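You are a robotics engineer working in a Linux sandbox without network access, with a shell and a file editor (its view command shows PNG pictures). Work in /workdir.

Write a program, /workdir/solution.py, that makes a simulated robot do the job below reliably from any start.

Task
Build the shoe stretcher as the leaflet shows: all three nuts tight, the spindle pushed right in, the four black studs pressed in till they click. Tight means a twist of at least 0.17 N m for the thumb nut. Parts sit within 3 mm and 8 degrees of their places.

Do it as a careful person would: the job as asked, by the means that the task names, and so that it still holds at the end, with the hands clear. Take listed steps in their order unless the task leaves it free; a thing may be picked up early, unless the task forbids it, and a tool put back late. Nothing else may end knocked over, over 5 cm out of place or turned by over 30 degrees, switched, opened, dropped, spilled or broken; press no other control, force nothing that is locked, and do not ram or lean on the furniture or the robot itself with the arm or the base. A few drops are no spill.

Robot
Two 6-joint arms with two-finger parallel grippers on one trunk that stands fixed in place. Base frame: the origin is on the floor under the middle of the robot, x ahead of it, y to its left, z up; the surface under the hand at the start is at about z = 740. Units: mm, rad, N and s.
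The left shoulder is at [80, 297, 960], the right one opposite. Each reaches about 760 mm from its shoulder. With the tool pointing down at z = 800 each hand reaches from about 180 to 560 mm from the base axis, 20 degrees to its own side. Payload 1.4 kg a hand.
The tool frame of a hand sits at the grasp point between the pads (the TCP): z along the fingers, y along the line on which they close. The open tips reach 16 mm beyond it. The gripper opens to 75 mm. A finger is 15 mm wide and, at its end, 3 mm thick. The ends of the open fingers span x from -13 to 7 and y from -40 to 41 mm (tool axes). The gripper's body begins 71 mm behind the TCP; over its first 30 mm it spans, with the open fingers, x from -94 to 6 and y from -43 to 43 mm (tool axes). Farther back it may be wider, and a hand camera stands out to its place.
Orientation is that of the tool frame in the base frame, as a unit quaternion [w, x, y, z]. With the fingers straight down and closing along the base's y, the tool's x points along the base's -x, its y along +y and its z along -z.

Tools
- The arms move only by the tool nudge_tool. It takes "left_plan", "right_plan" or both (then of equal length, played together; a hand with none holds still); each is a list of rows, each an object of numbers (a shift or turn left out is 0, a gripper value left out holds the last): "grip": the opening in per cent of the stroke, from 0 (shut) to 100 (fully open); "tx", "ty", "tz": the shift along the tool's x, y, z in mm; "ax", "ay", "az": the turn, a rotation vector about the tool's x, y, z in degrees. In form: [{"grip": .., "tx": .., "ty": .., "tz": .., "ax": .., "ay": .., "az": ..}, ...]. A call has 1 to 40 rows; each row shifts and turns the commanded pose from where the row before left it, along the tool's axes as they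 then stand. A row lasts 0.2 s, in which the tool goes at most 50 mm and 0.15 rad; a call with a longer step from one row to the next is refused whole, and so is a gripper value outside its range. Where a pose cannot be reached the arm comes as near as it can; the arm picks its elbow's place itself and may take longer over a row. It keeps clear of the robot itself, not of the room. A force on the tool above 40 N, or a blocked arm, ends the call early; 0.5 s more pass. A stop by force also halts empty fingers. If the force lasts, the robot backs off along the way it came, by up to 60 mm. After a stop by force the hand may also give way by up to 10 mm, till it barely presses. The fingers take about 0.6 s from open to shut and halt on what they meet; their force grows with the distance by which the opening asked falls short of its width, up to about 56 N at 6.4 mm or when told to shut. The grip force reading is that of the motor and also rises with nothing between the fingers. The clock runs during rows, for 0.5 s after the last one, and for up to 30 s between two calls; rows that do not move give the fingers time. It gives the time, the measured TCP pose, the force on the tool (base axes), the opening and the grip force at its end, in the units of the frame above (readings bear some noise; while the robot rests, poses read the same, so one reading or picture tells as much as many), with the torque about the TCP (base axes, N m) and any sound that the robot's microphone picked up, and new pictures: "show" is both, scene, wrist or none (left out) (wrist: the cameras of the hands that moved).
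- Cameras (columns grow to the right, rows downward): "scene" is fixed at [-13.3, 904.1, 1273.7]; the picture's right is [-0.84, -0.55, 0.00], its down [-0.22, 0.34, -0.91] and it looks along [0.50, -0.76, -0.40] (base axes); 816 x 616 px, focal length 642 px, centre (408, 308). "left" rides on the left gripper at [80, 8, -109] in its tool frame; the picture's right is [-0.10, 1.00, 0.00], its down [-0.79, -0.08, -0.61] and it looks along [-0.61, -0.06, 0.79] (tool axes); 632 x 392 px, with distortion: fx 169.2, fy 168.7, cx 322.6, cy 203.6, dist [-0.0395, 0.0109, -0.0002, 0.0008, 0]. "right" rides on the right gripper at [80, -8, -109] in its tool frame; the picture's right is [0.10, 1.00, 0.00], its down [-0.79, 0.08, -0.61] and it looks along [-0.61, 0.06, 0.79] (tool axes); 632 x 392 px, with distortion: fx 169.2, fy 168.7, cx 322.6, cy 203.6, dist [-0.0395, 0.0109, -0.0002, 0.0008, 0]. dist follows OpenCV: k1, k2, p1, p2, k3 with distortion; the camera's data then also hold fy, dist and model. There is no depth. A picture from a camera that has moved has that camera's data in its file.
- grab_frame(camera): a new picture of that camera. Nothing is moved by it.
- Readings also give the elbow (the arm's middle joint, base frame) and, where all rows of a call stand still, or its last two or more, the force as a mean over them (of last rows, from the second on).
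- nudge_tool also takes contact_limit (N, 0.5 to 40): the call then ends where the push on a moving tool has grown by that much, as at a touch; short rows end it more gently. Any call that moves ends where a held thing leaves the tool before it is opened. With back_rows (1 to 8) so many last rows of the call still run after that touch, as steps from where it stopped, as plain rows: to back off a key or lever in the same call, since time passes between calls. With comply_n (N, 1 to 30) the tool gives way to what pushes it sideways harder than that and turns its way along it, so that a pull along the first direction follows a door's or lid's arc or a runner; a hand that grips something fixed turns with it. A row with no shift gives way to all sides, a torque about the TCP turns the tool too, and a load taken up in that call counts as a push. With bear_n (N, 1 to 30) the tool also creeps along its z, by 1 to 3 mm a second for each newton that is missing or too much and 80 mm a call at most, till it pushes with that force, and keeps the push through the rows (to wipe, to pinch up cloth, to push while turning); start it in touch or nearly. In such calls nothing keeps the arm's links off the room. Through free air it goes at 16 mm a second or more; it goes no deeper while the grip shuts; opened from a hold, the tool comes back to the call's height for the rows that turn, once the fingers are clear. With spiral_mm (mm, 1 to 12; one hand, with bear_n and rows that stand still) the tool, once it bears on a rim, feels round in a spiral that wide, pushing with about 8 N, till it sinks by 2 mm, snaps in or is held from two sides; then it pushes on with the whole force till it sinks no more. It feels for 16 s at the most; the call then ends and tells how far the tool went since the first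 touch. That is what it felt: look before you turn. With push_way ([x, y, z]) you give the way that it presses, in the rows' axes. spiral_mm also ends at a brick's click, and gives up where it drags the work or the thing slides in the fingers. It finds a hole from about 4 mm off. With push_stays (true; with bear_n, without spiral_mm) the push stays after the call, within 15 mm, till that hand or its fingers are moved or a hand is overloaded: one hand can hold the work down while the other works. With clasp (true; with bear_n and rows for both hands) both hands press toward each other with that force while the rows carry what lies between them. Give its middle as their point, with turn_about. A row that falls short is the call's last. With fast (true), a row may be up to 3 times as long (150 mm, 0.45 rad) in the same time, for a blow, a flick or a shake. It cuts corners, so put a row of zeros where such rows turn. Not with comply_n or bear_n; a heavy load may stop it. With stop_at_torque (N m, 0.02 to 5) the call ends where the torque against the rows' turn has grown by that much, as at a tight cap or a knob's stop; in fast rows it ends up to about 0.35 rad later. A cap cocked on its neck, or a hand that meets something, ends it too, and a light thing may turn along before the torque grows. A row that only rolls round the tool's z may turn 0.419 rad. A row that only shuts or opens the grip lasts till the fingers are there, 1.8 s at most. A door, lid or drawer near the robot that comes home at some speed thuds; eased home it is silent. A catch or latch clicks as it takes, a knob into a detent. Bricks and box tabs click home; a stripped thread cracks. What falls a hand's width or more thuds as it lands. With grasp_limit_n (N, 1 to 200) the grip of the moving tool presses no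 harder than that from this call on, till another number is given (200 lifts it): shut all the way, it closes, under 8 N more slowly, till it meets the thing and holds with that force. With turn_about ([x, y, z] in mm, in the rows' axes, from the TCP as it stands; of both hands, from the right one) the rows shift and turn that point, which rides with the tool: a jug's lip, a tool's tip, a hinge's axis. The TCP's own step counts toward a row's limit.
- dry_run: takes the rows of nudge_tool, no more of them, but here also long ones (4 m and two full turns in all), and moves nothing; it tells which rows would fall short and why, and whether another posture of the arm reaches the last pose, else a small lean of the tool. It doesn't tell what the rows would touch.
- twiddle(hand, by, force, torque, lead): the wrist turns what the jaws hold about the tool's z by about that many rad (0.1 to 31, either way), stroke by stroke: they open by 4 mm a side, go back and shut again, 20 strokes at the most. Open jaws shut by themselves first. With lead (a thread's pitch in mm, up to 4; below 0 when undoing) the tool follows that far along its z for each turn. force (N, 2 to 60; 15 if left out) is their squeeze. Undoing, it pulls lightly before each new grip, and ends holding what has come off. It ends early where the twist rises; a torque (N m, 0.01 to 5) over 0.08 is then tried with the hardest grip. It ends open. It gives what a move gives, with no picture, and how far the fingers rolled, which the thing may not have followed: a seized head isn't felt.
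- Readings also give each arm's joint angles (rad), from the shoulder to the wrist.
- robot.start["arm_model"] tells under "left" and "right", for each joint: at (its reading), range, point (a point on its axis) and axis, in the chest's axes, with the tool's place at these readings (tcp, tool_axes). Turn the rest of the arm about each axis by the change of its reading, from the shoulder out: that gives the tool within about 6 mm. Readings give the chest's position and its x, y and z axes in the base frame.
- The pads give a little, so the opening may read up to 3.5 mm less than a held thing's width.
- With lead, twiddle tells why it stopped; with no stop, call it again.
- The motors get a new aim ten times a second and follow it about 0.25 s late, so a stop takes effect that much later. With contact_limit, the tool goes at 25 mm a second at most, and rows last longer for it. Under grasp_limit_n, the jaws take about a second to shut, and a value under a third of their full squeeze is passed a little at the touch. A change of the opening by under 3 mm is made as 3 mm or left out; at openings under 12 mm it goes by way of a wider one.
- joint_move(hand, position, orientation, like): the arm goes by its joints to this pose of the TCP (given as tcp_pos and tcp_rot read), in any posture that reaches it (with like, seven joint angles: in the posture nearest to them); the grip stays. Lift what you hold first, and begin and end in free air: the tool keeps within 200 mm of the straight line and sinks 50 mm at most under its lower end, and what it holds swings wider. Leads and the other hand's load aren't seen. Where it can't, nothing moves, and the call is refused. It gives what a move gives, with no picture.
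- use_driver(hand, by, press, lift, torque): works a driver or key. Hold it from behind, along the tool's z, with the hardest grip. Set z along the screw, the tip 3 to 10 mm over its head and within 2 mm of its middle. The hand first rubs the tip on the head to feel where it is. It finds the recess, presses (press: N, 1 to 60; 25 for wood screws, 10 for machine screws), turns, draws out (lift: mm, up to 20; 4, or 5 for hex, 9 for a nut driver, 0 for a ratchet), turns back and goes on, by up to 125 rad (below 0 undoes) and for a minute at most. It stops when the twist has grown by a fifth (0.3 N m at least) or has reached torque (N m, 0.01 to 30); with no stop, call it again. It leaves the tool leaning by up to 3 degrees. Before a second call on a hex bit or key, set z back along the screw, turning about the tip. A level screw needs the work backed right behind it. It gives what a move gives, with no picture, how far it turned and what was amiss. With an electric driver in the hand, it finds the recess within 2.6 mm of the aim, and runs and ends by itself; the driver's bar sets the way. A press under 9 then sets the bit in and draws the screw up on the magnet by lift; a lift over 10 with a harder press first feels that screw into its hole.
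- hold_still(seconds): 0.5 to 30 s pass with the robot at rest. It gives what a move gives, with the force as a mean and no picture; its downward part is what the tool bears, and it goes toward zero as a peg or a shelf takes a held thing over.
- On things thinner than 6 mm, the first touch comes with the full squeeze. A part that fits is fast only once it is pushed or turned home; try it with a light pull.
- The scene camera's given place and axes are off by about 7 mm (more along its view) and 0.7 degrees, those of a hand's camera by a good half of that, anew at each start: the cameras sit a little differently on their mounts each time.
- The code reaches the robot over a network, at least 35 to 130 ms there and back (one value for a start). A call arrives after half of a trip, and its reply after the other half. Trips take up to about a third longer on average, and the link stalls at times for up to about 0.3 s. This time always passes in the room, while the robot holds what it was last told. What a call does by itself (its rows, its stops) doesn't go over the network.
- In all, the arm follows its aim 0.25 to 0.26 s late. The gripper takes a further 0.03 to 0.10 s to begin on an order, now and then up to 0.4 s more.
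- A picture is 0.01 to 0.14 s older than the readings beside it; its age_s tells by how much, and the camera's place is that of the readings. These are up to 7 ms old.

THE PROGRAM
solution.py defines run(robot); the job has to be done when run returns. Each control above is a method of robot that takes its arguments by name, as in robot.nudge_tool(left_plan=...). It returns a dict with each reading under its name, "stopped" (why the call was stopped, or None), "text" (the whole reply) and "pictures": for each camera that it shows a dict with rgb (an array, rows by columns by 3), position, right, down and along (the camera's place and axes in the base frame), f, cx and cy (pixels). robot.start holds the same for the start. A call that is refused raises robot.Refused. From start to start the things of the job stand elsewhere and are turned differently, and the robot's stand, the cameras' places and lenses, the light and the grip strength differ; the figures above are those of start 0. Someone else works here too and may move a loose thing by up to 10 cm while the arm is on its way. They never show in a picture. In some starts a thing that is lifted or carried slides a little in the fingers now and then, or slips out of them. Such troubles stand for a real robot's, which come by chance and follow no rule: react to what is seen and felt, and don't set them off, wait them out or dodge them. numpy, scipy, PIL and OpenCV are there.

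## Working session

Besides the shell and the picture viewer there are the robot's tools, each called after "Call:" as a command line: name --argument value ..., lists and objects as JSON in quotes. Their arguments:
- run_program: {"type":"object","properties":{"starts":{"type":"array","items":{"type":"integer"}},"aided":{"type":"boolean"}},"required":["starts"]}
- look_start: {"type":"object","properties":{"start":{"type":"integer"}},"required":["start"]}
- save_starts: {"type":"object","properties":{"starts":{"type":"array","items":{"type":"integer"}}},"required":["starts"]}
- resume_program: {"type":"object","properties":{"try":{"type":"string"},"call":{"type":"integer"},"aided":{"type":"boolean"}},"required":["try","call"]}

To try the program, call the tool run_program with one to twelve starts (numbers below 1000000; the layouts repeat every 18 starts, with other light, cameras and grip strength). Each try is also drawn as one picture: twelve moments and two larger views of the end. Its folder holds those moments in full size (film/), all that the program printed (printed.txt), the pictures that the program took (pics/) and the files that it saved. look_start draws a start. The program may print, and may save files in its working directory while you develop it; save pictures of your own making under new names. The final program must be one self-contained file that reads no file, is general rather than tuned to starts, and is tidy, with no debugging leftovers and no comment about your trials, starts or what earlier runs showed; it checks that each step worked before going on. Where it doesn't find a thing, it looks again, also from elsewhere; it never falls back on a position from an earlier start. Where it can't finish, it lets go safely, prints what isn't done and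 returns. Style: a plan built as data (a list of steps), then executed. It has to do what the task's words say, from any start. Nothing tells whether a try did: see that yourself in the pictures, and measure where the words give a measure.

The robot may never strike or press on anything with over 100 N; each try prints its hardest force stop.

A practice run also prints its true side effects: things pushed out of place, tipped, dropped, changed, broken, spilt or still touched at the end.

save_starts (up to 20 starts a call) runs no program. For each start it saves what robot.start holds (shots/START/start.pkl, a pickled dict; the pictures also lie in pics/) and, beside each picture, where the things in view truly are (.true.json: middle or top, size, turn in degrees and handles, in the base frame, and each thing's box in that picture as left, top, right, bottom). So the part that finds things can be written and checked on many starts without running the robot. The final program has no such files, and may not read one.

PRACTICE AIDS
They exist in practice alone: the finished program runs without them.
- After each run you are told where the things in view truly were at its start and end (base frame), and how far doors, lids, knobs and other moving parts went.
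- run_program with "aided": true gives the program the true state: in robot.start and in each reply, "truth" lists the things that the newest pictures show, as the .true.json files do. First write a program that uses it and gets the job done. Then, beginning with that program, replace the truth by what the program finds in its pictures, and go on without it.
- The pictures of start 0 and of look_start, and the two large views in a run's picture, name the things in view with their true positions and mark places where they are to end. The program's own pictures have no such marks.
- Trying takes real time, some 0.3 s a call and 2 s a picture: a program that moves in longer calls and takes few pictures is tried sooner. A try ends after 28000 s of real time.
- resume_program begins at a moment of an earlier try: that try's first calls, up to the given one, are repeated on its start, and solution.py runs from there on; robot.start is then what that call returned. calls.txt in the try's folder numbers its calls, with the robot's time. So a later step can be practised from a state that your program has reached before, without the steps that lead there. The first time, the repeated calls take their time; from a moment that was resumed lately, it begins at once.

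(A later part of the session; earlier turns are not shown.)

```bash
cd /workdir; cat src/p4_world.py
```

```text
# ---------------------------------------------------------------- what is known

def on_table(T, degrees, mm):
    """The covariance, in the axes of T, of sliding and turning on a level surface."""
    M = np.kron(np.eye(2), T[:3, :3].T)
    return M @ scatter((0.02, 0.02, degrees), (mm, mm, 0.03)) @ M.T


class Thing:
    """A part or fixture. Its holder is a hand, the frame or, on the table, None."""

    def __init__(self, world, kind, T, doubt, holder=None):
        self.world, self.kind, self.shape = world, kind, SHAPES[kind]
        self.slot = world.spare.pop() if world.spare else world.reserve(6)
        self.score, self.credit, self.nearest = 0.0, 0.0, np.inf
        self.place(T, doubt, holder)
        world.things.append(self)

    def place(self, T, doubt, holder=None):
        self.holder, self.local = holder, inverse(holder.pose()) @ T if holder else T
        self.world.doubt[self.slot, :] = self.world.doubt[:, self.slot] = 0
        self.unsettle(doubt)

    def unsettle(self, doubt):
        self.world.doubt[self.slot, self.slot] += doubt

    def pose(self):
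        return self.holder.pose() @ self.local if self.holder else self.local

    def riders(self):
        return [thing for thing in self.world.things if thing.holder is self]

    def load(self):
        return [(rider.kind, rider.local) for rider in self.riders()]

    def middle(self):
        return carry(self.pose(), self.shape.middle)

    def sway(self):
        """How the thing moves with each unknown of the world."""
        J = self.holder.sway() if self.holder else np.zeros((6, len(self.world.doubt)))
        J[:, self.slot] += twist_map(self.pose())
        return J

    def play(self, degrees, mm):
        """The covariance of the ways in which it may have been moved."""
        if isinstance(self.holder, Arm):
            return scatter(degrees, mm / 2)
        return scatter(degrees / 4, mm / 4) if self.holder else on_table(self.pose(), degrees, mm)


class Arm:
    """An arm's readings, and the calibration that turns them into the true pose of its tool."""

    SPREAD = np.r_[[1.2 * DEG] * 5, 2.5 * DEG, [2.0] * 3, [0.25 * DEG] * 3, [1.0] * 3, np.array([0.1, 0.3, 0.4]) * DEG]
    SAG_JOINTS, SAG = (1, 3, 4), np.array([0.06, 0.45, 0.85]) * DEG
    SLACK = scatter(0.13, 0.45)

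    def __init__(self, world, name):
        self.world, self.name, self.side = world, name, SIDES[name]
        self.slot, self.slack = world.reserve(len(self.SPREAD)), world.reserve(6)
        world.doubt[self.slot, self.slot] = np.diag(self.SPREAD ** 2)
        world.doubt[self.slack, self.slack] = self.SLACK
        self.reading, self.opening, self.mount, self.tone, self.known = None, 75.0, None, None, None

    def read(self, reply):
        w, x, y, z = reply[f"{self.name}_tcp_rot"]
        reading = pose(reply[f"{self.name}_tcp_pos"], Rotation.from_quat([x, y, z, w]).as_matrix())
        if self.reading is not None:
            mm, degrees = gap_between(self.reading, reading)
            keep, world = np.exp(-0.15 * np.sqrt(mm + 3 * degrees)), self.world
            world.errors[self.slack] *= keep
            world.doubt[self.slack, :] *= keep
            world.doubt[:, self.slack] *= keep
            world.doubt[self.slack, self.slack] += (1 - keep ** 2) * self.SLACK
        self.reading, self.opening, self.known = reading, reply[f"{self.name}_gripper_width"], None
        self.force = np.array(reply[f"{self.name}_force"], float)
        self.torque = np.array(reply[f"{self.name}_ft_torque"], float)

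    def _terms(self, q):
        """The stand's pose, the joints' errors, the tool's offset and the levers of the hand's weight."""
        errors, frames = self.world.errors[self.slot], arm_chain(self.side, q)
        tilt = np.r_[self.world.errors[self.world.tilt], 0]
        stand = shift(*errors[6:9]) @ spin(tilt, 1 / DEG, arm_base(0))
        weight = carry(frames[5], -70 * Z)
        levers = np.array([np.cross(Z, weight - frames[j][:3, 3]) @ frames[j][:3, int(j < 4)] / 100
                           for j in self.SAG_JOINTS])
        offsets = errors[:6].copy()
        offsets[list(self.SAG_JOINTS)] += levers * (self.SAG + errors[15:])
        return stand, offsets, nudge(errors[9:15] + self.world.errors[self.slack]), levers

    def pose(self):
        if self.known is None:
            q = arm_joints(self.side, self.reading)
            stand, offsets, tool, levers = self._terms(q)
            frames = [stand @ F for F in arm_chain(self.side, q + offsets)]
            T, J = frames[6] @ tool, np.zeros((6, len(self.world.doubt)))
            joints = np.array([twist_map(F)[:, axis] for F, axis in zip(frames, (2, 1, 1, 1, 0, 2))]).T
            J[:, self.world.tilt] = twist_map(pose(arm_base(0)))[:, :2]
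            J[:, self.slot] = np.c_[joints, np.eye(6)[:, 3:], twist_map(T), joints[:, self.SAG_JOINTS] * levers]
            J[:, self.slack] = twist_map(T)
            self.known = T, J
        return self.known[0]

    def pose_for(self, reading):
        """Where the tool truly is when the arm reads so."""
        q = arm_joints(self.side, reading)
        stand, offsets, tool, _ = self._terms(q)
        return stand @ arm_chain(self.side, q + offsets)[6] @ tool

    def sway(self):
        self.pose()
        return self.known[1].copy()

    def reading_for(self, T):
        """What the arm reads when its tool truly is at T."""
        stand, offsets, tool, _ = self._terms(arm_joints(self.side, T))
        return arm_chain(self.side, arm_joints(self.side, inverse(stand) @ T @ inverse(tool)) - offsets)[6]

    def bodies(self, T=None):
        T = self.pose() if T is None else T
        return [(FINGERS[s], T @ shift(y=s * self.opening / 2)) for s in FINGERS] + [(PALM, T)]

    def find_mount(self, picture):
        """Where the camera sits on the hand, from the outline of the open fingers."""
        view = View(picture)
        view.pose = inverse(self.reading) @ view.pose
        level = np.log(view.image).mean(2)
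        view.colours = np.dstack([level < np.median(level[330:380, 300:350]) + 0.45] * HOLE).astype(np.float32)
        *fingers, palm = self.bodies(np.eye(4))
        both = Shape([(carry(T, corners), BLACK) for shape, T in fingers for corners in shape.corners], crease=179)
        lever = twist_map(view.pose)
        doubt = lever @ scatter(0.25, 3.5) @ lever.T
        T = view.search(view.outline(both, np.eye(4), [palm]), np.eye(4), doubt)
        self.mount = inverse(view.refine(both, T, doubt, [palm], (3, 2, 1.5, 1.5))) @ view.pose


class World:
    """A Kalman filter over the errors of both arms and the poses of all things."""

    MATCH, FIND = 0.5, 0.55

    def __init__(self):
        self.errors, self.doubt, self.spare = np.zeros(0), np.zeros((0, 0)), []
        self.arms, self.things, self.loads, self.lost, self.clicked = [], [], dict(HOLDERS), [], False
        self.tilt = self.reserve(2)
        self.doubt[self.tilt, self.tilt] = np.eye(2) * DEG ** 2

    def reserve(self, count):
        self.errors, self.doubt = np.pad(self.errors, (0, count)), np.pad(self.doubt, (0, count))
        for arm in self.arms:
            arm.known = None
        return slice(len(self.errors) - count, len(self.errors))

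    def named(self, kind):
        return [thing for thing in self.things if thing.kind == kind]

    def forget(self, thing):
        if thing.kind in HOLDERS and len(self.named(thing.kind)) == 1:
            self.loads[thing.kind] = thing.load()
        for rider in thing.riders():
            self.forget(rider)
        self.things.remove(thing)
        self.spare.append(thing.slot)

    def lose(self, thing):
        """Forgets a thing, and notes where to look for it."""
        self.lost.append(thing.middle())
        self.forget(thing)

    def bodies(self, but=None):
        return [(thing.shape, thing.pose()) for thing in self.things if not but or but not in (thing, thing.holder)]

    def screens(self, but=None):
        return [body for arm in self.arms for body in arm.bodies()] + self.bodies(but)

    def view(self, arm, picture):
        view = View(picture)
        view.pose = arm.pose() @ arm.mount
        if arm.tone is None:
            arm.tone = view.table_tone()
        view.sort_colours(arm.tone)
        return view

    def track(self, arm, view, thing, plays=(3, 10)):
        """Fits a thing to a picture and learns from it. True: seen; False: not there; None: out of sight."""
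        T, screens, shape = thing.pose(), self.screens(thing), thing.shape.laden(thing.load())
        outline = view.outline(shape, T, screens)
        if outline.rim.sum() < 12:
            return None
        J = twist_map(inverse(T)) @ (thing.sway() - arm.sway())
        best = (-1, 0, T, 0)
        for play, search in [(0, False), (0, True)] + [(thing.play(k, k), True) for k in plays]:
            doubt = 2 * J @ self.doubt @ J.T + play + scatter(0.15, 0.2)
            found = view.refine(shape, view.search(outline, T, doubt) if search else T, doubt, screens)
            fitted = view.outline(shape, found, screens)
            odds = 0.35 + 0.6 * np.exp(-0.5 * norm(np.divide(gap_between(T, found), (4, 6))) ** 2) if search else 1
            if odds * view.support(fitted) > best[0]:
                best = (odds * view.support(fitted), view.agreement(fitted), found, play)
            if best[1] > self.MATCH + 0.2:
                break
        _, thing.score, found, play = best
        if thing.score < self.MATCH:
            return False
        thing.unsettle(play)
        self.learn_laden(arm, view, thing, found)
        return True

    def choose(self, arm, view, thing, poses, doubt):
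        """Puts a thing at the first of the poses, or at one that the picture bears out clearly better; False if none."""
        screens, shape = self.screens(thing), thing.shape.laden(thing.load())
        fits = [view.refine(shape, view.search(view.outline(shape, T, screens), T, doubt, 4, 150), doubt, screens)
                for T in poses]
        outlines = [view.outline(shape, T, screens) for T in fits]
        best = int(np.argmax([view.support(outline) * (0.8 if k else 1) for k, outline in enumerate(outlines)]))
        thing.score = view.agreement(outlines[best])
        if thing.score > self.MATCH:
            thing.place(poses[best], doubt, thing.holder)
            self.learn_laden(arm, view, thing, fits[best])
        return thing.score > self.MATCH

    def learn_laden(self, arm, view, thing, found):
        """Learns from a thing and from the best seen of those that ride on it."""
        if not thing.riders():
            return self.learn(arm, view, thing, found)
        moved, fits = found @ inverse(thing.pose()), []
        for member in [thing, *thing.riders()]:
            screens = [body for a in self.arms for body in a.bodies()]
            screens += [(t.shape, moved @ t.pose() if thing in (t, t.holder) else t.pose())
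                        for t in self.things if t is not member]
            T = view.refine(member.shape, moved @ member.pose(), scatter(0.4, 0.5), screens, (1.5, 1.5))
            outline = view.outline(member.shape, T, screens)
            if view.agreement(outline) > self.MATCH:
                fits.append((-outline.rim.sum(), len(fits), member, inverse(view.pose) @ T))
        for _, _, member, seen in sorted(fits)[:4]:
            self.learn(arm, view, member, view.pose @ seen)

    def learn(self, arm, view, thing, found):
        """Takes in that the picture shows a thing at the pose found."""
        T, shape = thing.pose(), thing.shape
        J = twist_map(inverse(T)) @ (thing.sway() - arm.sway())
        pixel = norm(T[:3, 3] - view.pose[:3, 3]) / view.focal[0]
        screens = self.screens(thing) + [(rider.shape, found @ rider.local) for rider in thing.riders()]
        H, g = view.evidence(view.outline(shape, found, screens), 1.5, found)
        soften = np.linalg.inv(np.eye(6) + H @ scatter(0.2 * pixel / shape.radius / DEG, 0.1 * pixel))
        H, g = soften @ H, soften @ (g + H @ move_of(inverse(T) @ found))
        expected = J @ self.doubt @ J.T
        gain = np.linalg.inv(np.eye(6) + H @ expected)
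        if (gain @ g) @ expected @ (gain @ g) > 30:
            thing.unsettle(thing.play(3, 3))
            gain = np.linalg.inv(np.eye(6) + H @ J @ self.doubt @ J.T)
        reach = self.doubt @ J.T
        self.doubt -= reach @ gain @ H @ reach.T
        self.doubt = (self.doubt + self.doubt.T) / 2
        change = reach @ gain @ g
        self.errors += change
        for other in self.things:
            other.local = other.local @ nudge(change[other.slot])
        for other in self.arms:
            other.known = None
        view.pose = arm.pose() @ arm.mount

    def observe(self, arm, view, kinds, fallen=False, area=None):
        """Follows the known things in a picture, corrects those of these kinds that were mistaken, adds new ones."""
        def distance(T):
            return norm(T[:3, 3] - view.pose[:3, 3])

        def rate(thing, score):
            thing.credit = 0.7 * thing.credit + (score - 0.42) * min(1.5, 300 / distance(thing.pose()))
            if score > self.FIND:
                thing.nearest = min(thing.nearest, distance(thing.pose()))

        for thing in sorted(self.things, key=lambda t: distance(t.pose()) / t.shape.radius):
            thing.score = 0.0
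            if thing.kind in LOOKS and distance(thing.pose()) < 600 and not thing.holder:
                seen = self.track(arm, view, thing, ())
                if seen or (seen is False and view.share_shown(thing.shape, thing.pose(), self.screens(thing)) > 0.8):
                    rate(thing, thing.score)
        open_to_doubt = [t for t in self.things if t.kind in kinds and not t.holder and (
            t.score < self.MATCH or (t.kind not in HOLDERS and distance(t.pose()) < 1.1 * t.nearest))]
        settled = [t for t in self.things if t not in open_to_doubt and t.holder not in open_to_doubt]
        for score, kind, guess, found, doubt in list(self.discover(arm, view, kinds, settled, fallen, area)):
            shape = SHAPES[kind]
            rivals = [t for t in open_to_doubt if t in self.things and norm(t.middle() - carry(found, shape.middle)) < 22]
            same = [t for t in rivals if t.kind == kind and t.score > self.MATCH
                    and gap_between(shape.alike(found, t.pose()), t.pose())[1] < 15]
            if same or any(score < t.score + 0.04 or (distance(found) > 1.3 * t.nearest and t.credit > score - 0.42)
                           for t in rivals):
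                continue
            for rival in rivals:
                self.forget(rival)
            thing = Thing(self, kind, guess, on_table(guess, 30, 50) + doubt)
            for load, place in self.loads.get(kind, ()):
                Thing(self, load, guess @ place, scatter(0.5, 0.6), thing)
            self.learn(arm, view, thing, found)
            rate(thing, score)
        for kind in kinds:
            ranked = sorted(self.named(kind), key=lambda t: (not t.holder, -t.credit))
            for k, thing in enumerate(ranked):
                if not thing.holder and (k >= COUNTS[kind] or thing.credit < -0.15):
                    self.forget(thing)

    def discover(self, arm, view, kinds, settled, fallen=False, area=None):
        """What the picture shows of these kinds besides the settled things: score, kind, guess, fit and doubt."""
        screens = [body for a in self.arms for body in a.bodies()] + [(t.shape, t.pose()) for t in settled]
        shapes = {kind: SHAPES[kind].laden(self.loads.get(kind)) for kind in kinds}
        for colour in sorted({LOOKS[kind].colour for kind in kinds}):
            akin = {WOOD: (BRASS, 0.9), BRASS: (WOOD, 0.75), BLUE: (WOOD, bool(self.loads["frame"]))}.get(colour, (0, 0))
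            field = view.colours[..., colour] + akin[1] * view.colours[..., akin[0]]
            field = 2 * field - 1 + sum(view.colours[..., c] for c in (BLACK, RED) if c != colour)
            for _ in range(2):
                free = 1 - cv2.dilate(paint([p for body in screens for p in view.patches(*body)], view.size), None)
                before = len(screens)
                for blob in view.blobs(colour, free, area):
                    guesses = [(kind, T) for kind, shape in shapes.items() if LOOKS[kind].colour == colour
                               for T in view.best_guesses(LOOKS[kind], shape, fallen, field * free, blob)]
                    for doubt in (scatter(0.15, 0.2), scatter(5, 1.5))[:1 + fallen]:
                        fits = [(*self.try_out(arm, view, shapes[kind], T, doubt, screens), kind, T) for kind, T in guesses]
                        score, T, kind, guess = max(fits, key=lambda fit: fit[0], default=(0, 0, 0, 0))
                        if score > self.FIND and all(norm(S[:3, 3] - T[:3, 3]) > 18 for _, S in screens):
                            screens.append((shapes[kind], T))
                            yield score, kind, guess, T, doubt
                            break
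                if len(screens) == before:
                    break

    def try_out(self, arm, view, shape, guess, doubt, screens):
        J = twist_map(inverse(guess)) @ arm.sway()
        doubt = doubt + J @ self.doubt @ J.T + on_table(guess, 5, 0.03 * shape.radius + 2)
        T = view.refine(shape, view.search(view.outline(shape, guess, screens), guess, doubt, 4, 150), doubt, screens)
        score = view.agreement(view.outline(shape, T, screens))
        return score * min(1, view.share_shown(shape, T, screens) + 0.3), T
```

```bash
cd /workdir; cat src/p6_plan.py src/p7_hand.py
```

```text
# ---------------------------------------------------------------- planning

FINGER_PROBES = np.vstack([thin(FINGERS[1].points[FINGERS[1].points[:, 2] > -8], 5), thin(FINGERS[1].points, 16)])
BODY_PROBES = np.vstack([PALM.vertices, CAMERA.vertices, thin(np.vstack([PALM.points, CAMERA.points]), 36)])
PAD_PROBES = np.array([(x, 0, z) for z in range(-12, 16, 3) for x in np.linspace(7, -6.7 - 0.75 * (14.5 - z), 5)])
JOINT_MARGIN = np.array([0.1, 0.1, 0.15, 0.06, 0.06, 0.1])
HOVER, STOP_COST = 45, 2.0


def finger_probes(opening):
    one = FINGER_PROBES + np.asarray(opening)[..., None, None] * Y / 2
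    return np.concatenate([one, one * (1, -1, 1)], axis=-2)


def carry_each(poses, points):
    return points @ poses[..., :3, :3].swapaxes(-1, -2) + poses[..., None, :3, 3]


class Terrain:
    """Height maps of the work area: as it is, and widened by a small and a large margin."""

    def __init__(self, bodies):
        chart = relief(bodies)
        self.charts = [chart, widen(chart, 2.5), widen(chart, 10)]

    def depth(self, margin, poses, points):
        """How far the points, carried by each of the poses, reach into the terrain."""
        points = carry_each(poses, points)
        return (lookup(self.charts[margin], points) - points[..., 2]).max(-1)

    def cost(self, margin, tools, openings):
        """Infinite where the hand would touch something, and small where it would come close."""
        fingers = finger_probes(openings)
        blocked = (self.depth(margin, tools, fingers) > 0) | (self.depth(2, tools, BODY_PROBES) > -3)
        return np.where(blocked, np.inf, 0.4 * (self.depth(margin + 1, tools, fingers) > 0))


def reach_cost(arm, tools):
    """Infinite where the arm cannot take the tool, and small where a joint is near its limit."""
    q = arm_joints(arm.side, tools) - arm.world.errors[arm.slot][:6]
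    slack = np.minimum(q - JOINT_LOW, JOINT_HIGH - q) - JOINT_MARGIN
    return np.where(slack.min(-1) < 0, np.inf, 0.5 * (np.clip(1 - slack / 0.25, 0, 1) ** 2).sum(-1))


@dataclass
class Pinch:
    """Where the fingers can close on a part: the point between them, and the direction in which they close."""
    point: tuple
    across: np.ndarray
    width: float
    cost: float = 0.0
    fits: bool = True


def toe_pinches(side):
    return [Pinch((-52, 0.5 * side, 19), Y, 24.1), Pinch((-58, -0.3 * side, 25), Y, 22.4, 0.5),
            Pinch((-9, 4.3 * side, 25), Y, 27.7, 0.8, False), Pinch((22, -0.5 * side, 17), Y, 40.7, 0.4, False),
            Pinch((44, -4 * side, 11), Y, 33.8, 1.5, False), Pinch((-30, -6 * side, 18.3), Z, 36.7, 0.8, False),
            Pinch((14, -8 * side, 16), Z, 32.3, 0.5, False)]


PINCHES = {
    "frame": [Pinch((27, 0, 40), Y, 53.8), Pinch((-3, 0, 3.3), Y, 17.9), Pinch((-50, 0, 3.3), Y, 17.9, 1.0)]
    + [Pinch((27, y, 40), spin(Z, yaw)[:3, 0], 5.8, 1.0) for y in (24, -24) for yaw in range(0, 180, 30)],
    "left toe": toe_pinches(1),
    "right toe": toe_pinches(-1),
    "heel": [Pinch((0, 0, 20), X, 35.2), Pinch((6, 0, 20), Y, 49.2, 0.3)],
    "wedge": [Pinch((-5, 0, 34.2), Y, 23.6), Pinch((-5, 0, 24), Y, 23.6, 0, False), Pinch((0, 0, 24), X, 26.5, 0.5, False)],
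    "bearing": [Pinch((0, 0, 26.6), Y, 19.6), Pinch((0, 0, 26.6), X, 21.6, 0.3),
                Pinch((0, 0, 15), Y, 19.6, 0, False), Pinch((0, 0, 15), X, 21.6, 0, False)],
    "link": [Pinch((0, 0, 3), X, 23.6), Pinch((0, 0, 3), Y, 63.8, 0.8)],
    "nut": [Pinch((0, 0, 10.5), Y, 22.6), Pinch((0, 0, 6.5), Y, 22.6, 0.5, False)],
    "stud": [Pinch((0, 0, 14), Y, 15.6), Pinch((0, 0, 10), Y, 15.6, 0.5, False)],
    "spindle": [Pinch((-15, 0, -2), Y, 7.7), Pinch((20, 0, -2), Y, 7.7, 0.5, False),
                Pinch((60, 0, -2), Y, 7.7, 1.5, False)],
}
HANDLE = Pinch((-104, 0, -5), Y, 24.4)
GRIP = [("tool", float, (4, 4)), ("square", float, (4, 4)), ("width", float), ("cost", float), ("fits", bool)]
SKEWS = list(itertools.product(range(-45, 46, 15), range(-30, 31, 15)))


def combine(*choices):
    """All products of one pose from each list of (pose, cost) choices, with the sums of their costs."""
    poses, costs = np.eye(4)[None], np.zeros(1)
    for options in choices:
        poses = (poses[:, None] @ np.array([T for T, _ in options])).reshape(-1, 4, 4)
        costs = np.add.outer(costs, [cost for _, cost in options]).ravel()
    return poses, costs


def grips_on(kind, pinches, yaw=0, lean=0):
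    """Tool poses in a part's axes. A skewed grip is turned and leant off the square one that it closes to."""
    shape, grips = SHAPES[kind], []
    twins = shape.twins()[:12] if shape.axis is Z else shape.twins() if shape.axis is X else [np.eye(4)]
    rest = ([(spin(Z, 0), 0), (spin(Z, 180), 0)], [(shift(z=-10), 0), (shift(z=-13.5), 0.6)])
    tilts = [(spin(Y, tilt), 0) for tilt in range(-180, 180, 10)]
    for pinch in pinches:
        at = [(twin @ pose(pinch.point), pinch.cost) for twin in twins]
        facing = [(pose(turn=Rotation.align_vectors([pinch.across], [Y])[0].as_matrix()) @ DOWN, 0)]
        square, _ = combine(at, facing, tilts, *rest)
        pads = carry_each(square, np.vstack([PAD_PROBES + s * (pinch.width / 2 + 1.5) * Y for s in (1, -1)]))
        free = ~np.any([(pads @ planes[:, :3].T + planes[:, 3]).max(-1).min(-1) < 0 for planes in shape.planes], axis=0)
        tools, costs = combine(at, [(spin(Z, yaw), (yaw / 25) ** 2)], facing, tilts, [(spin(X, lean), (lean / 15) ** 2)], *rest)
        grips += [(tools[k], square[k], pinch.width, costs[k], pinch.fits) for k in np.flatnonzero(free)]
    return np.rec.array(grips, dtype=GRIP)


class Routes:
    """The ways to bring a thing to a goal, at once or by way of stops on the table.

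    A goal is a list of poses that the thing passes in one grip; without goals, any stop will do that leaves it upright.
    """

    def __init__(self, job, thing, goals, grips=None):
        self.job, self.thing, self.goals = job, thing, goals
        self.terrain = job.terrain(but=thing)
        self.grips = grips_on(thing.kind, PINCHES[thing.kind]) if grips is None else grips

    def costs(self, T, grips, terrain, margin, spare, strict=30):
        """For each hand and each grip, the cost of holding the thing at a pose."""
        tools = T @ grips.tool
        slant = np.arccos(np.clip(-tools[:, 2, 2], -1, 1)) / DEG
        costs = np.full((2, len(tools)), np.inf)
        use = np.flatnonzero(slant < 66)
        for k, hand in enumerate(self.job.hands):
            costs[k, use] = np.maximum(reach_cost(hand, tools[use]), reach_cost(hand, shift(z=30) @ tools[use]))
        use = np.flatnonzero(np.isfinite(costs).any(0))
        costs[:, use] += terrain.cost(margin, tools[use], np.minimum(grips.width[use] + spare, 75))
        return costs + 0.5 * (slant / strict) ** 2

    def to_goals(self, grips):
        """For each goal, hand and grip, the cost of finishing there."""
        if not self.goals:
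            return np.full((1, 2, len(grips)), np.inf)
        strict = 30 if self.thing.kind == "frame" else 15
        costs = [np.max([self.costs(T, grips, self.terrain, 0, 7, strict) for T in goal], axis=0) for goal in self.goals]
        return np.where(grips.fits, costs, np.inf)

    def to_stops(self, grips):
        return np.array([self.costs(T, grips, self.terrain, 1, 14) for T in self.stops]) + self.stop_costs[:, None, None]

    @cached_property
    def free_places(self):
        shape, ups, as_is = self.thing.shape, LOOKS[self.thing.kind].rests, self.thing.pose()[2, :3]
        ups = ups[:1] if as_is @ ups[0] > 0.8 else ups + (as_is,) * int(np.max(np.array(ups) @ as_is) < 0.98)
        room = np.minimum(room_in((self.terrain.charts[0] <= TABLE) & ~self.job.reserved), self.job.table - 15)
        spots, places = np.mgrid[260:540:10, -330:331:10].reshape(2, -1).T, []
        for (k, up), yaw in itertools.product(enumerate(ups), range(0, 360, 30)):
            rest = spin(Z, yaw) @ shape.lying(up)
            clear = lookup(room, spots[:, None] + thin(carry(rest, shape.probes)[:, :2], 8)).min(1)
            for anchor in ((420, 220), (420, -220), (340, 0)):
                best = np.argmax(np.minimum(clear, 40) - 0.15 * norm(spots - anchor) - 99 * (clear < 10))
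                cost = max(0, 1 - clear[best] / 35) + (up is as_is) * (20 if self.thing.kind == "stud" else 3)
                if clear[best] >= 10:
                    places.append((shift(*spots[best], TABLE) @ rest, cost, k == 0))
        if not places:
            raise Trouble(f"there is no free place for the {self.thing.kind}")
        return [np.array(column) for column in zip(*places)]

    stops = property(lambda self: self.free_places[0])
    stop_costs = property(lambda self: self.free_places[1])

    @cached_property
    def onward(self):
        """For each stop, the cost from there on; for each hand and grip, the same while it holds the thing."""
        at_stops, holding = self.to_stops(self.grips), self.to_goals(self.grips).min(0)
        for _ in range(3):
            from_stop = (at_stops + holding + self.grips.cost).min((1, 2)) + STOP_COST
            from_stop[self.free_places[2] & (not self.goals)] = 0
            holding = np.minimum(holding, (at_stops + from_stop[:, None, None]).min(0))
        return from_stop, holding

    def first(self):
        """The hand, the grip and the opening with which to begin."""
        T, terrain = self.thing.pose(), self.job.terrain()

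        def best(grips, spares, later):
            costs = np.array([self.costs(T, grips, terrain, 1, spare) + 0.25 * k for k, spare in enumerate(spares)])
            costs += later + grips.cost
            for spare in range(6, max(spares), 10):
                costs[np.array(spares) > spare] += np.where(np.isinf(self.costs(T, grips, self.terrain, 0, spare)), np.inf, 0)
            k, side, index = np.unravel_index(np.argmin(costs + self.job.whim(costs.shape[1:])), costs.shape)
            return costs[k, side, index], self.job.hands[side], grips[index], min(grips.width[index] + spares[k], 75)

        cost, *choice = best(self.grips, (24, 16, 10), self.to_goals(self.grips).min(0))
        if cost > STOP_COST:
            cost, *choice = best(self.grips, (24, 16, 10), self.onward[1])
        if np.isinf(cost) and not self.job.on_frame(self.thing):
            cost, *choice = min((best(grips_on(self.thing.kind, PINCHES[self.thing.kind], *skew), (50, 30), self.onward[1])
                                 for skew in SKEWS), key=lambda option: option[0])
        if np.isinf(cost):
            raise Trouble(f"there is no way to bring the {self.thing.kind}")
        return choice

    def next(self, hand):
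        """Where to take the thing, as it now lies in the hand: a goal, or a stop with None for the goal."""
        held = np.rec.array([(inverse(self.thing.local),) * 2 + (hand.opening + 1, 0, hand.fits)], dtype=GRIP)
        side = self.job.hands.index(hand)
        direct = self.to_goals(held)[:, side, 0]
        if direct.min() > STOP_COST:
            by_stop = self.to_stops(held)[:, side, 0] + np.minimum(self.onward[0], 50)
            if by_stop.min() < direct.min():
                return None, self.stops[by_stop.argmin()]
        if np.isinf(direct.min()):
            raise Trouble(f"there is nowhere to take the {self.thing.kind}")
        return self.goals[direct.argmin()], None


# ---------------------------------------------------------------- moving

class Hand(Arm):
    """Moves one arm. Goals are true poses; the aim is the commanded pose, in the arm's own reckoning."""

    def __init__(self, world, name, robot):
        super().__init__(world, name)
        self.robot, self.load, self.fits, self.parked, self.creep = robot, None, False, False, 0
        self.take_in(robot.start)
        self.read(robot.start)
        self.aim = self.reading
        self.find_mount(robot.start["pictures"][name])

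    def take_in(self, reply):
        self.text, self.joints = reply.get("text") or "", reply[f"{self.name}_joint angles"]

    def call(self, control, aim, **options):
        """Uses a control of the robot to get to an aim. False if the move was stopped or fell short."""
        try:
            reply = getattr(self.robot, control)(**options)
        except self.robot.Refused as refusal:
            raise Trouble(f"the robot refused a move: {refusal}") from None
        self.take_in(reply)
        for arm in self.world.arms:
            arm.read(reply)
        self.world.clicked |= bool(re.search("heard.*(snap|click)", self.text))
        done = not reply["stopped"] and "out of reach" not in self.text
        self.aim, self.creep = (aim, self.creep + 1) if done else (self.reading, np.inf)
        if self.load and ("left the tool" in self.text or self.opening < 1.5):
            raise Trouble(f"the {self.drop().kind} slipped out")
        return done

    def drop(self):
        """Notes that the hand no longer has its load."""
        thing, self.load = self.load, None
        self.world.lose(thing)
        return thing

    def reset_aim(self):
        """The command creeps from call to call and is only roughly known after a stop; a joint move sets it anew."""
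        if self.creep > 4:
            with contextlib.suppress(Trouble):
                self.call("joint_move", self.aim, hand=self.name, position=self.aim[:3, 3].tolist(), like=list(self.joints),
                          orientation=np.roll(Rotation.from_matrix(self.aim[:3, :3]).as_quat(), 1).tolist())
                self.creep = 0

    def rows(self, aims, pace, degrees_a_row):
        """Rows that lead through the aims, each with the aim at which it ends."""
        here = self.aim
        for aim in aims:
            mm, degrees = gap_between(here, aim)
            count, start = max(1, int(np.ceil(max(mm / pace, degrees / degrees_a_row) - 1e-6))), here
            for k in range(1, count + 1):
                there = blend(start, aim, k / count)
                move = move_of(inverse(here) @ there) / np.repeat([DEG, 1], 3)
                yield dict(zip(("ax", "ay", "az", "tx", "ty", "tz"), move.round(4).tolist())), there
                here = there

    def drive(self, aims, pace, opening=None, **options):
        """Goes through aims at so many mm a row. False if it was stopped on the way."""
        steps = list(self.rows(aims, pace, 24 if options.get("fast") else min(8.4, pace / 2)))
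        if opening is not None:
            steps[0][0]["grip"] = float(np.clip(opening / 0.75, 0, 100))
        for first in range(0, len(steps), 40):
            part = steps[first:first + 40]
            if not self.call("nudge_tool", part[-1][1], **{f"{self.name}_plan": [row for row, _ in part]}, **options):
                return False
        return True

    def go(self, goals, pace, opening=None, **options):
        return self.drive([self.reading_for(T) for T in goals], pace, opening, **options)

    def ease(self, goal, pace):
        """Goes on down to a goal, allowing for how far the tool now trails its command sideways."""
        lag = np.clip(self.aim[:3, 3] - self.reading[:3, 3], -2, 2) * (0.8, 0.8, 0)
        return self.drive([shift(*lag) @ self.reading_for(goal)], pace)

    def rise(self, mm, pace=14):
        self.drive([shift(z=mm) @ self.aim], pace)

    def grip(self, opening):
        self.drive([self.aim], 1, opening)

    def sweep(self, A, B):
        """Poses from A to B along which the joints turn evenly and the height changes evenly."""
        qa, qb = arm_joints(self.side, A), arm_joints(self.side, B)
        count = int(max(np.abs(qb - qa).max() / 0.068, gap_between(A, B)[0] / 18)) + 1
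        path = np.array([arm_chain(self.side, q)[6] for q in np.linspace(qa, qb, count + 1)])
        path[:, 2, 3] = np.linspace(A[2, 3], B[2, 3], count + 1)
        path[0], path[-1] = A, B
        return path

    def drawn_in(self, T):
        """The tool upright and near the shoulder, on the same bearing and with the same roll."""
        q = arm_joints(self.side, T)
        place = arm_base(self.side) + (360 * np.cos(q[0]), 360 * np.sin(q[0]), -110)
        return tool_pose(place, (q[0] + np.clip(q[5], -1.6, 1.6)) / DEG)

    def path_to(self, goal, terrain, opening):
        """A path that keeps the hand and its load above the terrain."""
        here, paths = self.pose(), []
        margin = (13 if self.load else 24) + 35 * bool(self.world.lost)
        points = [finger_probes(opening), finger_probes(self.opening), BODY_PROBES]
        points += [carry(self.load.local, self.load.shape.laden(self.load.load()).probes)] if self.load else []
        for stations in ([here, goal], [here, self.drawn_in(here), self.drawn_in(goal), goal]):
            path = np.vstack([self.sweep(A, B) for A, B in zip(stations, stations[1:])])
            needed = np.maximum(terrain.depth(2, path, np.vstack(points)) + margin, 0)
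            apart = np.abs(np.arange(len(path))[:, None] - np.arange(len(path)))
            lifts = (needed - 8 * np.maximum(apart - 2, 0)).max(1).clip(0)
            path[:, 2, 3] += lifts
            q = arm_joints(self.side, path)
            beyond = np.maximum(JOINT_LOW - q, q - JOINT_HIGH).clip(0).max()
            path = [path[0]] * (1 + (lifts[0] > 8)) + [*path[2:-1:2]] + [path[-1]] * (1 + (lifts[-1] > 8)) + [goal]
            paths.append((len(path) + lifts.max() / 5 + 500 * beyond, path))
        return min(paths, key=lambda entry: entry[0])[1]

    def travel(self, goal, terrain, opening=None):
        self.parked = False
        for _ in range(3):
            self.reset_aim()
            path = self.path_to(goal, terrain, self.opening if opening is None else opening)
            if self.go(path, 45, opening) or gap_between(self.pose(), goal)[0] < 12:
                return
        raise Trouble(f"the {self.name} hand did not get to its goal")

    def snapshot(self):
        return self.world.view(self, self.robot.grab_frame(camera=self.name)["pictures"][self.name])

    def look(self, *wanted):
        """Updates the things near the camera; tells for each wanted one whether it is about where it should be."""
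        world, view = self.world, self.snapshot()
        near = [(norm(t.middle() - view.pose[:3, 3]), t) for t in world.things
                if t.kind in LOOKS and not t.holder and t not in wanted and view.inside(view.project(t.middle()))]
        for distance, thing in sorted(near, key=lambda entry: entry[0] / np.sqrt(entry[1].shape.radius))[:4]:
            if distance < 400:
                world.track(self, view, thing, ())
        for thing in wanted:
            thing.unsettle(thing.play(0.3, 0.5))
        self.view = view
        return [world.track(self, view, thing) for thing in wanted]
```

```bash
cd /workdir; cat src/p8_job.py
```

```text
# ---------------------------------------------------------------- the bench

SURVEY = (((400, 120, 920), -15, 20), ((450, 380, 920), 10, 28), ((330, 300, 900), 0, 8))
FIXTURES, PARTS = ("leaflet", "board", "rack"), [kind for kind in LOOKS if kind not in ("board", "rack")]
WORK_ZONE, SPINDLE_LANE = np.array([(-118, -50), (152, 50)]), np.array([(-372, -24), (-110, 24)])


def outside(box_corners, points):
    """How far points lie outside a rectangle."""
    return np.maximum(box_corners[0] - points[..., :2], points[..., :2] - box_corners[1]).max(-1)


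class Bench:
    """Finds the things on the table, takes them and puts them down."""

    def __init__(self, robot):
        self.world = World()
        self.hands = self.world.arms = [Hand(self.world, name, robot) for name in SIDES]
        self.table, self.reserved = None, np.zeros(MAP_SIZE, bool)
        self.setbacks, self.dice = 0, np.random.default_rng(0)

    def whim(self, size):
        """After a setback, a random addition to the costs makes the next attempt a different one."""
        return self.dice.random(size) * 0.6 * self.setbacks

    def terrain(self, but=None):
        return Terrain(self.world.bodies(but))

    def park(self, hand):
        if not hand.parked:
            hand.travel(tool_pose((230, 500 * hand.side, 950), 40 * hand.side), self.terrain(hand.load))
            hand.parked = True

    def move(self, hand, goal, opening=None):
        for other in self.hands:
            if other is not hand:
                self.park(other)
        hand.travel(goal, self.terrain(hand.load), opening)

    def survey_poses(self):
        return [(hand, tool_pose((x, y * hand.side, z), yaw * hand.side, tilt))
                for hand in self.hands for (x, y, z), yaw, tilt in SURVEY]

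    def survey(self):
        """Looks over the table from both sides, and charts its edges and the leaflet."""
        shots = []
        for hand, T in self.survey_poses():
            self.move(hand, T, 75)
            shots.append((hand, hand.reading, hand.snapshot()))
            self.world.observe(hand, shots[-1][2], [kind for kind in LOOKS if kind not in ("link", "spindle", "stud")])
            shots[-1][2].blurred.clear()
        for hand, reading, view in shots:
            view.pose = hand.pose_for(reading) @ hand.mount
        bare, white = (chart_colour([view for _, _, view in shots], colour) for colour in (BARE, WHITE))
        self.table, leaflet = table_room(bare), leaflet_pose(bare, white)
        if leaflet is not None and not self.world.named("leaflet"):
            Thing(self.world, "leaflet", leaflet @ shift(y=-8), scatter(0, 0))
        self.complete()

    def viewpoints(self, spot, count):
        """Hands and tool poses from which a spot is seen well, from different sides."""
        terrain, options, chosen = self.terrain(), [], []
        for hand, turn, tilt, far in itertools.product(self.hands, range(-90, 91, 30), (0, 15, 30, 45), (115, 170)):
            bearing = np.arctan2(*(spot - arm_base(hand.side))[1::-1]) / DEG
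            T = tool_pose((*spot[:2], TABLE + 15), bearing + turn, tilt) @ shift(-30, 0, -far)
            if terrain.depth(2, T, np.vstack([finger_probes(75), BODY_PROBES])) < -20 and not hand.load:
                options.append((reach_cost(hand, T) + abs(turn) / 90 + abs(tilt - 15) / 40 + far / 200, hand, T))
        for cost, hand, T in sorted(options, key=lambda option: option[0]):
            if np.isfinite(cost) and len(chosen) < count and all(gap_between(T, S)[1] > 50 for _, S in chosen):
                chosen.append((hand, T))
        return chosen

    def missing(self):
        """The kinds to look for: parts that are unaccounted for, or what they lie on."""
        world = self.world
        holders = [kind for kind in HOLDERS if not world.named(kind) and (world.loads[kind] or kind == "frame")]
        riding = [kind for holder in holders for kind, _ in world.loads[holder]]
        return holders + [kind for kind in PARTS[1:] if len(world.named(kind)) + riding.count(kind) < COUNTS[kind]]

    def lookouts(self):
        """Where to look from: around the places where things were lost, then all over the table."""
        for spot in self.world.lost:
            yield from ((*viewpoint, (spot, 220)) for viewpoint in self.viewpoints(spot, 3))
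        for x, y in ((380, 0), (380, -260), (380, 260), (620, -250), (620, 0), (620, 250), (620, 470), (240, 130),
                     (240, -130), (350, 470), (400, -470)):
            yield from ((*viewpoint, None) for viewpoint in self.viewpoints(np.array([x, y, TABLE]), 1))
        yield from ((*viewpoint, None) for viewpoint in self.survey_poses())

    def complete(self):
        """Looks around until every part is accounted for."""
        lookouts = self.lookouts()
        while self.missing():
            hand, T, area = next(lookouts, (None, None, None))
            if not hand:
                raise Trouble(f"not found: {', '.join(self.missing())}")
            self.move(hand, T, 75)
            view = hand.snapshot()
            self.world.observe(hand, view, self.look_alikes(*self.missing()), area=area)
            if self.missing() and self.world.lost:
                self.world.observe(hand, view, self.missing(), True, area)
        self.world.lost.clear()

    def look_alikes(self, *kinds):
        """These kinds, and the loose parts that may have been taken for them."""
        colours = {LOOKS[kind].colour for kind in kinds}
        return sorted({*kinds, *(t.kind for t in self.world.things
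                                 if t.kind in PARTS and not t.holder and LOOKS[t.kind].colour in colours)})

    def confirm(self, hand, thing):
        """Looks at a thing that is about to be taken; True if it is what and where it was thought to be."""
        world, before = self.world, thing.pose()
        seen = hand.look(*filter(None, [thing.holder]), thing)
        if thing.holder and seen[0] is False and not seen[-1]:
            world.lose(thing.holder)
        elif not thing.holder and thing.kind != "frame" and (not seen[-1] or thing.nearest > 240):
            world.observe(hand, hand.view, self.look_alikes(thing.kind), before[2, 2] < 0.9, (thing.middle(), 140))
        if thing in world.things and not seen[-1]:
            world.lose(thing)
        return thing in world.things and np.all(np.array(gap_between(before, thing.pose())) < (14, 8))

    def grasp(self, hand, thing, grip):
        """From above the grip, goes down and closes."""
        hand.go([shift(z=9) @ thing.pose() @ grip.tool], 14)
        if hand.look(thing) == [False] and thing.score < 0.3:
            self.world.lose(thing)
            raise Trouble(f"the {thing.kind} has been moved")
        tool = thing.pose() @ grip.tool
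        hand.ease(shift(z=-1.5) @ tool, 4)
        if hand.pose()[2, 3] > tool[2, 3] + 4:
            raise Trouble(f"the fingers did not get down beside the {thing.kind}")
        hand.grip(0)
        widths = [grip.width] if np.allclose(grip.tool, grip.square) else [pinch.width for pinch in PINCHES[thing.kind]]
        if not min(widths) - 4 < hand.opening + 1 < max(widths) + 4:
            raise Trouble(f"the fingers did not close properly on the {thing.kind}")
        thing.place(thing.pose(), scatter(2, 1.5), hand)
        hand.load, hand.fits = thing, grip.fits

    def lift(self, hand, grip):
        """Lifts what was grasped and sees how it lies in the fingers, which square and centre it between them."""
        thing, square = hand.load, inverse(grip.square)
        if thing.kind == "bearing" and (hand.opening > 20.4) != (grip.width > 20.4):
            square, thing.local = square @ spin(Z, 90), thing.local @ spin(Z, 90)
        hand.rise(22, 8)
        if np.allclose(grip.tool, grip.square):
            local = nudge(move_of(thing.local @ inverse(square)) * (0, 1, 0, 1, 0, 1)) @ square
            lever = twist_map(inverse(local))
            thing.place(hand.pose() @ local, lever @ scatter((1.5, 0.7, 2), 0.7) @ lever.T, hand)
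            hand.look(thing)
        else:
            hand.look()
            poses = [blend(hand.pose() @ square, thing.pose(), share) for share in (0, 0.3, 0.6, 1)]
            if not self.world.choose(hand, hand.view, thing, poses, scatter(3, 2)):
                self.world.track(hand, hand.view, thing, (10, 20))

    def take(self, find, goals):
        """Picks up the thing that find names, in a grip that leads on to one of the goals. Gives the hand."""
        for _ in range(5):
            self.complete()
            thing = find()
            hand, grip, opening = Routes(self, thing, goals()).first()
            self.move(hand, self.above(hand, thing.pose() @ grip.tool), opening)
            if self.confirm(hand, thing):
                self.grasp(hand, thing, grip)
                self.lift(hand, grip)
                return hand
        raise Trouble("a part was not where it had been seen")

    @staticmethod
    def above(hand, tool):
        """The pose from which to look at a grip."""
        return shift(z=HOVER if np.isfinite(reach_cost(hand, shift(z=HOVER) @ tool)) else 30) @ tool

    def bring(self, find, goals):
        """Takes a thing, by way of stops if need be, until a hand holds it so that it can go to one of the goals."""
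        for _ in range(7):
            hand = next((hand for hand in self.hands if hand.load), None) or self.take(find, goals)
            goal, stop = Routes(self, hand.load, goals()).next(hand)
            if goal:
                return hand, goal
            self.set_down(hand, stop)
            if not goals():
                return None, None
        raise Trouble("a part could not be brought round")

    def put_away(self):
        """Sets down whatever is held."""
        if any(hand.load for hand in self.hands):
            self.bring(None, list)

    def set_down(self, hand, T):
        thing = hand.load
        self.move(hand, shift(z=15) @ T @ inverse(thing.local))
        hand.look(thing)
        hand.go([shift(z=-3.5) @ T @ inverse(thing.local)], 4)
        T = shift(*(thing.middle() - carry(T, thing.shape.middle))[:2]) @ T
        self.let_go(hand, 14)
        thing.place(T, on_table(T, 2, 1.5) + scatter(3, 0.3) * (T[2, 2] < 0.99))
        if hand.look(thing) == [False]:
            self.world.lose(thing)

    def let_go(self, hand, spare):
        """Opens the fingers by so much and rises clear; the load stays where it is."""
        thing, hand.load = hand.load, None
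        if thing:
            thing.place(thing.pose(), scatter(1, 1))
        hand.grip(hand.opening + spare)
        hand.rise(max(mm for mm in (20, 35, 50) if mm == 20 or np.isfinite(reach_cost(hand, shift(z=mm) @ hand.pose()))))

    def recover(self):
        """After a setback, raises the hands. After every second one, a load is set down to be taken afresh."""
        for hand in self.hands:
            if hand.load:
                hand.rise(35, 5)
            elif not hand.parked:
                self.let_go(hand, 12)
        if self.setbacks % 2 == 0 and not any(hand.load and hand.load.kind == "stud" for hand in self.hands):
            self.put_away()

    def withdraw(self):
        """Lets go of everything and takes the hands clear."""
        for action in (self.recover, self.put_away, *(lambda hand=hand: self.park(hand) for hand in self.hands)):
            try:
                action()
            except Trouble as trouble:
                print(f"While withdrawing: {trouble}.")

    def choose_site(self):
        """Where the frame is to lie: in easy reach, with a free lane for the spindle and few parts in the way."""
        frame = self.world.named("frame")[0]
        sites = np.array([frame.pose()] + [flat(x, y, yaw) for x in range(280, 461, 10) for y in range(-130, 131, 10)
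                                           for yaw in range(-122, -57, 8)])
        yaws = np.arctan2(sites[:, 1, 0], sites[:, 0, 0]) / DEG
        cost = (norm(sites[:, :2, 3] - (350, 0)) / 90) ** 2 + ((yaws + 90) / 30) ** 2 + self.whim(len(sites))
        cost[0] -= 1.5
        spots = carry_each(sites, np.array([(-90, 13, 0), (27, 24, 0), (27, -24, 0), (112, 16, 0), (112, -16, 0),
                                            (-260, 0, 0), (-150, 0, 0)]))
        reach = np.array([norm((spots - arm_base(side))[..., :2]) for side in SIDES.values()])
        cost += 0.1 * np.maximum(reach - 465, 240 - reach).min(0).clip(0).sum(1) + 0.1 * (280 - spots[..., 0].min(1)).clip(0)
        corners = carry_each(sites, np.array(box(*WORK_ZONE.T.ravel(), 0, 0)))
        cost += 0.3 * (25 - lookup(self.table, corners).min(1)).clip(0)
        back, gaps = np.linalg.inv(sites), {}
        for thing in self.world.things:
            if thing is not frame and not thing.holder:
                points = carry(thing.pose(), thing.shape.laden(thing.load()).probes)
                points = carry_each(back, thin(points[points[:, 2] < TABLE + 60] * (1, 1, 0), 8))
                gap = gaps[thing] = outside(WORK_ZONE, points).min(1)
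                if thing.kind in FIXTURES:
                    gap = np.minimum(gap, outside(SPINDLE_LANE, points).min(1))
                    cost += 0.03 * (35 - gap).clip(0) + 2 * (8 - gap).clip(0)
                else:
                    cost += np.where(gap < 14, 2.5, 0.04 * (40 - gap).clip(0))
        return sites[cost.argmin()]

    def lay_frame(self):
        """Clears a site and lays the frame there."""
        self.put_away()
        self.complete()
        site = self.choose_site()
        self.reserved = outside(WORK_ZONE, carry(inverse(site), np.dstack([MAP_POINTS, np.zeros(MAP_SIZE)]))) < 10

        def in_the_way():
            return next((t for t in self.world.things if t.kind in PARTS[1:] and not t.holder and outside(
                WORK_ZONE, carry(inverse(site) @ t.pose(), t.shape.probes)).min() < 12), None)

        while in_the_way():
            thing = in_the_way()
            self.bring(lambda: self.nearest(thing.kind, thing.middle()), list)
        if np.any(np.array(gap_between(self.frame().pose(), site)) > (8, 6)):
            reserved, self.reserved = self.reserved, np.zeros(MAP_SIZE, bool)
            hand, _ = self.bring(self.frame, lambda: [[site]])
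            self.set_down(hand, site)
            self.reserved = reserved
            self.complete()
        if np.any(np.array(gap_between(self.frame().pose(), site)) > (25, 15)):
            raise Trouble("the frame is not at its site")

    def frame(self):
        return self.world.named("frame")[0]

    def on_frame(self, thing):
        return thing.kind != "frame" and outside(WORK_ZONE, carry(inverse(self.frame().pose()), thing.middle())) < -15

    def nearest(self, kind, spot):
        """Of the parts of a kind that are not yet built in, the nearest to a spot."""
        loose = [t for t in self.world.named(kind) if t.holder not in self.world.named("frame")]
        return min(loose, key=lambda t: norm(t.middle() - spot))
```

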